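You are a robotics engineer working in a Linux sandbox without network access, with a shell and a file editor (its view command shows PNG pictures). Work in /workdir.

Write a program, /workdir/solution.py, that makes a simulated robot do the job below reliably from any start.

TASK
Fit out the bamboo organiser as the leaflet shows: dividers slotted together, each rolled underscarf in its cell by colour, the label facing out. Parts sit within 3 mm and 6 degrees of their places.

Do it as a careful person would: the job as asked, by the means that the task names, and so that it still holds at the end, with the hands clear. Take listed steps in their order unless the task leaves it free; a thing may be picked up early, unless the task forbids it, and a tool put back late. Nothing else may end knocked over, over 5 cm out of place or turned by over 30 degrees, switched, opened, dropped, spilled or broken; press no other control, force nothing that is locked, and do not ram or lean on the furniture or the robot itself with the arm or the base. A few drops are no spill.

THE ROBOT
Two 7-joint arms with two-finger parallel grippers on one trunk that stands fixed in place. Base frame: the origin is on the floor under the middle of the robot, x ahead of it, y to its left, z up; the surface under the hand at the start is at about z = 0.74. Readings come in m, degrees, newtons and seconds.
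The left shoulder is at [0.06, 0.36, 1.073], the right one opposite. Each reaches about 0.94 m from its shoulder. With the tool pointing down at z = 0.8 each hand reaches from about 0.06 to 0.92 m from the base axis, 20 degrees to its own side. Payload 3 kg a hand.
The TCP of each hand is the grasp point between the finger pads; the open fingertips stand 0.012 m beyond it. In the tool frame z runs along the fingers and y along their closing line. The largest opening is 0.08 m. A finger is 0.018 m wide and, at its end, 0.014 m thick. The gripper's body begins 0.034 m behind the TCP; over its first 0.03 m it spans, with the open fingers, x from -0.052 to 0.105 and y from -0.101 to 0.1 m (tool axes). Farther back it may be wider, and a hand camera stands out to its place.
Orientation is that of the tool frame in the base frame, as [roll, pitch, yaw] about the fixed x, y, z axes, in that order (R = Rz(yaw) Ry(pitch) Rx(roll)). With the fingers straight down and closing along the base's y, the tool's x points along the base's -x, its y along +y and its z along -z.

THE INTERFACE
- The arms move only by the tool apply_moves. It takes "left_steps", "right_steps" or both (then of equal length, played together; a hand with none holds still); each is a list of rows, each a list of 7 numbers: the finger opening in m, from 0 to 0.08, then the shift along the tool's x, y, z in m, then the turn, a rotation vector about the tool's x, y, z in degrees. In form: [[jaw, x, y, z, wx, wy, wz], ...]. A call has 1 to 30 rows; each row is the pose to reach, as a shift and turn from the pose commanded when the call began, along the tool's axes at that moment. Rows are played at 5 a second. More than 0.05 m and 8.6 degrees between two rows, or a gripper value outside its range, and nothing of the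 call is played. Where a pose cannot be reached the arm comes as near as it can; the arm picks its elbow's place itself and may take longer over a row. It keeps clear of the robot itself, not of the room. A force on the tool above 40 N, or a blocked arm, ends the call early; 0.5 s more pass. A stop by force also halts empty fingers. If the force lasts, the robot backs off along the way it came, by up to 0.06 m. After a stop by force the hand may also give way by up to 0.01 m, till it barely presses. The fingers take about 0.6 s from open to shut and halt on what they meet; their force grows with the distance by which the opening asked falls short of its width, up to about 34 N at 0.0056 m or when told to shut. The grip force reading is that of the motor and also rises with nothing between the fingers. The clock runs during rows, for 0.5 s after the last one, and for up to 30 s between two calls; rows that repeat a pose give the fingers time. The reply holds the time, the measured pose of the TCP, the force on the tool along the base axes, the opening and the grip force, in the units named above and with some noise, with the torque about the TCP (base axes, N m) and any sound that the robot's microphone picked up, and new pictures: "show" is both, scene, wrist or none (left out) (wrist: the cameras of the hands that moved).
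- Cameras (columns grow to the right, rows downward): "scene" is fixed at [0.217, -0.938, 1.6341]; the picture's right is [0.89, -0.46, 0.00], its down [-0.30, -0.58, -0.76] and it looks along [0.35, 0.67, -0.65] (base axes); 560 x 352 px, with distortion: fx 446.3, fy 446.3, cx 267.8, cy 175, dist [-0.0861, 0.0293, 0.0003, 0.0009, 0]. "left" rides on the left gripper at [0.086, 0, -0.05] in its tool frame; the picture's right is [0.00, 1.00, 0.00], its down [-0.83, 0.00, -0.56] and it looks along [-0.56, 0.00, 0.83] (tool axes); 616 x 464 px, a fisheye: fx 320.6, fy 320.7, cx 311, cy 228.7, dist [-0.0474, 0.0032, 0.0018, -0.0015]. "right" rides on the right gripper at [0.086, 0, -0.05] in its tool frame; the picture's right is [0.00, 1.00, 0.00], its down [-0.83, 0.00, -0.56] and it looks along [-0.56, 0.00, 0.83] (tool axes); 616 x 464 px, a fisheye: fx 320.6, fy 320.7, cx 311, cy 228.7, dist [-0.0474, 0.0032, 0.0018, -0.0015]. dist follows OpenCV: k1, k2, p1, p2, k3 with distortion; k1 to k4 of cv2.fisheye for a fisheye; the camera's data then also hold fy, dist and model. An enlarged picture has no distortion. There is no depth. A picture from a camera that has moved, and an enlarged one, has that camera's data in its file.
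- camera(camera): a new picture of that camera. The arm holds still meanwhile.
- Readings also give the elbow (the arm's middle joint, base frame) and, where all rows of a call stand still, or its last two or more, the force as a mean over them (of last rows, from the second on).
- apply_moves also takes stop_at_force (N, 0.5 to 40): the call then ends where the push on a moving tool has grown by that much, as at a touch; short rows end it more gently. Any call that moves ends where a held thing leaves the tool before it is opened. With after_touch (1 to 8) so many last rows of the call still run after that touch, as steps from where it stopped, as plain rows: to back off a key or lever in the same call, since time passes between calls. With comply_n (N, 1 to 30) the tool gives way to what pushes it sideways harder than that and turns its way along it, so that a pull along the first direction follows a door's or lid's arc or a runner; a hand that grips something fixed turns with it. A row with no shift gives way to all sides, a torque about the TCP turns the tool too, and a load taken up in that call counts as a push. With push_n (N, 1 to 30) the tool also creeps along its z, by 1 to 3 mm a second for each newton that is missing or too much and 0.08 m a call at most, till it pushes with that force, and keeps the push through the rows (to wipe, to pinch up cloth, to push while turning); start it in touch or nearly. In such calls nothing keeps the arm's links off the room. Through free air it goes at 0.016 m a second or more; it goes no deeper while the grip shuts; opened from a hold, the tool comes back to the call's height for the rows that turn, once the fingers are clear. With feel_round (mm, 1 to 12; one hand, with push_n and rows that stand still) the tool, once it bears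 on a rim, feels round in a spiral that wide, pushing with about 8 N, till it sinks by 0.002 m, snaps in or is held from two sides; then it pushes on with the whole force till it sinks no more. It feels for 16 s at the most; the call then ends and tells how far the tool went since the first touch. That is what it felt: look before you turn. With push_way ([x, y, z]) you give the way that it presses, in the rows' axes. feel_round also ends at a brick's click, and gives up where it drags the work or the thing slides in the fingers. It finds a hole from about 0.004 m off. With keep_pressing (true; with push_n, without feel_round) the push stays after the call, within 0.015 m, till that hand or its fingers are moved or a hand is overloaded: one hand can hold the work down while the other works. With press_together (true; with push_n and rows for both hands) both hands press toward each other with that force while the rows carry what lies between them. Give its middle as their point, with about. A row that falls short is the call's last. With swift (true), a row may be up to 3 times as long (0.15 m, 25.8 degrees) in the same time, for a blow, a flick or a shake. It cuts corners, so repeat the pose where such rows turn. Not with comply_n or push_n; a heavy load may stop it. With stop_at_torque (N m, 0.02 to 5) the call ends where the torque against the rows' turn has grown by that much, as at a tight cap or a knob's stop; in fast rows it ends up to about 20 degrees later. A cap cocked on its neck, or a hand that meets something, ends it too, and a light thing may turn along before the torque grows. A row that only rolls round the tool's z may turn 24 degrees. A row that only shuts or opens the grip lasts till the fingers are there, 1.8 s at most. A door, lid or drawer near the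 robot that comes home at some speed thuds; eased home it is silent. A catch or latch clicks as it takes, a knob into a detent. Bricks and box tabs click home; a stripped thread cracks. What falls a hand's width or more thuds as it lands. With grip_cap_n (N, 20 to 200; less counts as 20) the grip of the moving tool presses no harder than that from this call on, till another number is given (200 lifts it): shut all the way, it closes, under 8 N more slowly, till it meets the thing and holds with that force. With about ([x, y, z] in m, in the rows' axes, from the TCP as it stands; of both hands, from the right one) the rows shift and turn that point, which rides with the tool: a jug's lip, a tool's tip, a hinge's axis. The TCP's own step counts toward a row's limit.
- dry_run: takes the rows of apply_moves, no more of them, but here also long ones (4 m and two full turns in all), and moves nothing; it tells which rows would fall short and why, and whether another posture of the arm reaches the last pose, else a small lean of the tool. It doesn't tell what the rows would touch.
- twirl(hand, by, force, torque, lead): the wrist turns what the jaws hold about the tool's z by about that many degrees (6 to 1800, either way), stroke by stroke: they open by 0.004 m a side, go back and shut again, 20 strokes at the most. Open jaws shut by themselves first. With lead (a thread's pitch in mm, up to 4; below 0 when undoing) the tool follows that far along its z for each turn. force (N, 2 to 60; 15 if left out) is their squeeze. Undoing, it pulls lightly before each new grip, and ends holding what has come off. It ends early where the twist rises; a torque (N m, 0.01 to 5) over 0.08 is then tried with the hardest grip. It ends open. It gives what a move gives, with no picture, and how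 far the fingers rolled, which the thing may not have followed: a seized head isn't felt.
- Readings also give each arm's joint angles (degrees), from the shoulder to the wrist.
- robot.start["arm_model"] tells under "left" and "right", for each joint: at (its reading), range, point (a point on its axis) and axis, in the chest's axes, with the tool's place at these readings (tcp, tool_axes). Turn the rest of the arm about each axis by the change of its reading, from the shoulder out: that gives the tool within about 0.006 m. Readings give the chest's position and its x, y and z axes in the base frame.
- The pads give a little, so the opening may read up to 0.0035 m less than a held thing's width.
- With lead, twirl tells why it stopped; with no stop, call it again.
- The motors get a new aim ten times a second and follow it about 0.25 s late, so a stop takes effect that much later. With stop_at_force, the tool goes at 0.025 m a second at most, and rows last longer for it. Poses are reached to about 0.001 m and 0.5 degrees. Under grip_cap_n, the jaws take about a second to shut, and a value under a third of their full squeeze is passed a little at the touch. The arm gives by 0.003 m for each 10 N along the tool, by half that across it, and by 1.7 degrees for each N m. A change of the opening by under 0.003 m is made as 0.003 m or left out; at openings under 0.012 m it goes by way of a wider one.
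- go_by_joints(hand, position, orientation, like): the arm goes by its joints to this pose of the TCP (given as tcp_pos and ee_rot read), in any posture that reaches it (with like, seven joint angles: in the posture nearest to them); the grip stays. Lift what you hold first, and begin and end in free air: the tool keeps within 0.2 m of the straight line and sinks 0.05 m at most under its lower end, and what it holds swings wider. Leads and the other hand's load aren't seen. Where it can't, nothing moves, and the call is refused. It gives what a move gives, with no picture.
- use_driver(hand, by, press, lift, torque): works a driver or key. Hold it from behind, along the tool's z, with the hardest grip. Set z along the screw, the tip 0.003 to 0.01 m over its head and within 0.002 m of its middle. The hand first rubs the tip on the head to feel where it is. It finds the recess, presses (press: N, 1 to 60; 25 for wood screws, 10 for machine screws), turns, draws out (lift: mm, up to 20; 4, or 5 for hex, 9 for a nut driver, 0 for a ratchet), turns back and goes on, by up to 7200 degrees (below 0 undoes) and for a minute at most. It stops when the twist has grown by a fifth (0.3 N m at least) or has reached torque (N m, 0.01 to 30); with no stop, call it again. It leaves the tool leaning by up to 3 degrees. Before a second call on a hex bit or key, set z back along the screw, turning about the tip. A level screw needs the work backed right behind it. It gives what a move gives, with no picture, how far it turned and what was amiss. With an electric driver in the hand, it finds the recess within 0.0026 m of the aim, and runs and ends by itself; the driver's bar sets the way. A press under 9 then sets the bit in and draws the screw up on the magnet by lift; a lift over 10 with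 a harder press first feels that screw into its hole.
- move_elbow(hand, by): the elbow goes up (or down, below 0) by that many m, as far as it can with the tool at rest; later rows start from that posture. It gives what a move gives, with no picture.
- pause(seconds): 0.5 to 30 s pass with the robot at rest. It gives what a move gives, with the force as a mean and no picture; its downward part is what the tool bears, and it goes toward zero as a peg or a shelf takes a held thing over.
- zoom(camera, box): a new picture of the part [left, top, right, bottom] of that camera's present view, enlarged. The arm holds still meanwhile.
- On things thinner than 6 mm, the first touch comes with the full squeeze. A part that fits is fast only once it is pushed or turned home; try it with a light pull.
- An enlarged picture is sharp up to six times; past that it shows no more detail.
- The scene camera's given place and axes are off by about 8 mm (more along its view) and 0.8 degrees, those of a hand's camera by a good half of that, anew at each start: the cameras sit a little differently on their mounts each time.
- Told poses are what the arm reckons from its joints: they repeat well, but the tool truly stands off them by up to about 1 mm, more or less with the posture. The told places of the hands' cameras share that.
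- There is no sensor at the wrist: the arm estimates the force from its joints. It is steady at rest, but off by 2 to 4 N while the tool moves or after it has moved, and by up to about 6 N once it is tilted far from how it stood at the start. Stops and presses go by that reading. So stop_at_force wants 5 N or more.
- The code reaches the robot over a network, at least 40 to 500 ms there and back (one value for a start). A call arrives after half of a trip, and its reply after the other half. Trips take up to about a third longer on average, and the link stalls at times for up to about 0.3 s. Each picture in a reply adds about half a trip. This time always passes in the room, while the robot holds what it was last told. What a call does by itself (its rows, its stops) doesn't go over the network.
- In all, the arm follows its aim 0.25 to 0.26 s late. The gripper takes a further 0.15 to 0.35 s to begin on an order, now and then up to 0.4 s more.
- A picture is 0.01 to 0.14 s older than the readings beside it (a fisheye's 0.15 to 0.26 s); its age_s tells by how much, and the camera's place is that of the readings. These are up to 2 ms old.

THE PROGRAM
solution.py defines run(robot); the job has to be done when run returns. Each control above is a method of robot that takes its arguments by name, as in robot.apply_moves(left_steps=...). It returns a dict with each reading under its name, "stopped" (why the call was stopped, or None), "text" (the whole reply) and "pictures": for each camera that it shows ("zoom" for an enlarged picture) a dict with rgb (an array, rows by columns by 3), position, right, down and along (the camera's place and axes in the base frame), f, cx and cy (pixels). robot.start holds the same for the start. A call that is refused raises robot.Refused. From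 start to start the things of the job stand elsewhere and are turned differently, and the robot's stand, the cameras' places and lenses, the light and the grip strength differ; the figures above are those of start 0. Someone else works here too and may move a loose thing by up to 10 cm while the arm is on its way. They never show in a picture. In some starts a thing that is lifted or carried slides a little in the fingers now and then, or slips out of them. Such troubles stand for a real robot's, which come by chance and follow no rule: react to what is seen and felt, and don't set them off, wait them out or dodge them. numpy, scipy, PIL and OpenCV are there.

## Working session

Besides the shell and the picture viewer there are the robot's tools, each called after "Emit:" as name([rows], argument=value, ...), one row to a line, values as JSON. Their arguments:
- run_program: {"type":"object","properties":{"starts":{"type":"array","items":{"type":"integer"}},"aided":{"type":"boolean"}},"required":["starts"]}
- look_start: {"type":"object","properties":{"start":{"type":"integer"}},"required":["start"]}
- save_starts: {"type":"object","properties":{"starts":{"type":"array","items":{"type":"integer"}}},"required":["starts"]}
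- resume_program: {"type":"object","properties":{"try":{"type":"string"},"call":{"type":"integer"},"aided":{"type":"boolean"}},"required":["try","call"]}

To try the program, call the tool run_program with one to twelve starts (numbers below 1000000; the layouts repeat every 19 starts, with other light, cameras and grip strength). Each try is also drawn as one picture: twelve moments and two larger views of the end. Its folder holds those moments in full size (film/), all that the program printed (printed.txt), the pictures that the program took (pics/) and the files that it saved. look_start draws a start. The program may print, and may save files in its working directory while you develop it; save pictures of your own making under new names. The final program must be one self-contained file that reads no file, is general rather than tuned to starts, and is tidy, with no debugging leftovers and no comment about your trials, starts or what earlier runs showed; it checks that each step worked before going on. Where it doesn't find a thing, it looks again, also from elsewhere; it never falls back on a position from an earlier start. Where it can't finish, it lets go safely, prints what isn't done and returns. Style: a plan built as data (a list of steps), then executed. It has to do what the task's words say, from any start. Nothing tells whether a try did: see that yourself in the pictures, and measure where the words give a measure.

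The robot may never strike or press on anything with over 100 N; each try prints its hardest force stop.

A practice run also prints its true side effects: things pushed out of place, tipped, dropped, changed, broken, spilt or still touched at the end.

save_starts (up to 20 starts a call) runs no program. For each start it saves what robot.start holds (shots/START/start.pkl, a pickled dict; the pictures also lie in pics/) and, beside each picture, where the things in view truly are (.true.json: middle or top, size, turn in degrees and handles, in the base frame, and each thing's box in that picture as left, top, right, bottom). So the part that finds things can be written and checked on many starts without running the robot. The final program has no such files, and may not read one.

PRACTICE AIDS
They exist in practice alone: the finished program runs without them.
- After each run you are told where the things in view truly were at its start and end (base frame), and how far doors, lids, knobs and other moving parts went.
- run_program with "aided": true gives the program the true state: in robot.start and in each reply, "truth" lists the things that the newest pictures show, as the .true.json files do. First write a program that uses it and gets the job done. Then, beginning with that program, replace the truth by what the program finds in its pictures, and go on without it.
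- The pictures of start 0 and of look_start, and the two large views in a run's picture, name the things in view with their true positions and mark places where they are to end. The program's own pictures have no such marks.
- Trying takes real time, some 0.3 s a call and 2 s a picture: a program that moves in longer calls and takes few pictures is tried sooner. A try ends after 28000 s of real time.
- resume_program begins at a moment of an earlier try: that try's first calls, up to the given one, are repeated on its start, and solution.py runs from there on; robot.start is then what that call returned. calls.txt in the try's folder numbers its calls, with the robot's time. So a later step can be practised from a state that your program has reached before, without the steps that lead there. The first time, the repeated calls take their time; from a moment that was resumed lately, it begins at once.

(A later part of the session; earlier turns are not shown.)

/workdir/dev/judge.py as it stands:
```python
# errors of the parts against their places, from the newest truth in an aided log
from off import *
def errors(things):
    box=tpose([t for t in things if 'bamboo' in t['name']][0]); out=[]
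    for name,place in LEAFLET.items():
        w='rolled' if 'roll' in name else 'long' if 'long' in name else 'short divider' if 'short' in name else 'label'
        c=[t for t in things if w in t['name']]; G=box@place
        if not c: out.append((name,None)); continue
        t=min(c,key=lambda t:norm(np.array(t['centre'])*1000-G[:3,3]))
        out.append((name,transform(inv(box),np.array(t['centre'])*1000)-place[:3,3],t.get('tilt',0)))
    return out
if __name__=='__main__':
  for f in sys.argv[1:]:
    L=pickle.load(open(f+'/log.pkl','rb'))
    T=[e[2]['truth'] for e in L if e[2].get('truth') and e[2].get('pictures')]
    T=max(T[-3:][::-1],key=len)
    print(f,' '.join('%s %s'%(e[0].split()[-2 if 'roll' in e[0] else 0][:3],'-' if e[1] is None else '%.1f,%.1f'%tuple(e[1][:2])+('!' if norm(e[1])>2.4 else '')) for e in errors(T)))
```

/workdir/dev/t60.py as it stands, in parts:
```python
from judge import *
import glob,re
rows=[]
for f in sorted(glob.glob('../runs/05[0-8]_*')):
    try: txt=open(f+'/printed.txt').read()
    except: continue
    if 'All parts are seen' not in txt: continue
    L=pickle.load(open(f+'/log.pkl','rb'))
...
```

```bash
cd /workdir/dev; sed -i "s#    if 'All parts are seen' not in txt: continue#    if 'All parts are seen' not in txt or not os.path.exists(f+'/notes.txt') or not os.path.exists(f+'/log.pkl'): continue\n    txt=open(f+'/notes.txt').read()#; s#import glob,re#import glob,re,os#; s#05\[0-8\]_#0[345]?_#" t60.py; python t60.py
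```

```text
387
truth sd [0.7  0.81] [-0.04 -0.38]
inspect sd [0.59 0.6 ] [-0.03 -0.06]
first sd [0.61 0.62]
truth-inspect [0.47 0.57] [-0.01 -0.31]
truth-first [0.48 0.55]
inspect-first [0.27 0.36]
[2.8 2.6 2.5 2.4 2.3 2.3 2.2 2.1 2.1 2.1 2.1 2.1]
[2.2 2.1 1.8 1.8 1.8 1.7 1.7 1.6 1.6 1.6 1.6 1.6]
[2.1 2.  1.9 1.9 1.9 1.8 1.8 1.7 1.7 1.7 1.6 1.6]
('116', 'black roll') [ 1.6 -2.3  1.1 -0.9  0.9 -1.1]
('162', 'brown roll') [-2.4 -0.8 -1.2  0.2 -1.5 -0.6]
('122', 'black roll') [-0.9 -2.3 -1.2 -0.9 -1.3 -1. ]
('134', 'red roll') [-1.1 -2.1 -0.7 -1.3 -0.5 -0.9]
('172', 'pink roll') [0.7 2.2 0.2 1.8 0.2 1.3]
('116', 'brown roll') [-1.1 -2.  -0.8 -1.  -0.7 -1. ]
('130', 'tan roll') [-2.2  0.  -1.4  0.9 -1.3  0. ]
('162', 'red roll') [-1.6 -1.4 -0.6 -0.2 -1.1 -0.6]
```

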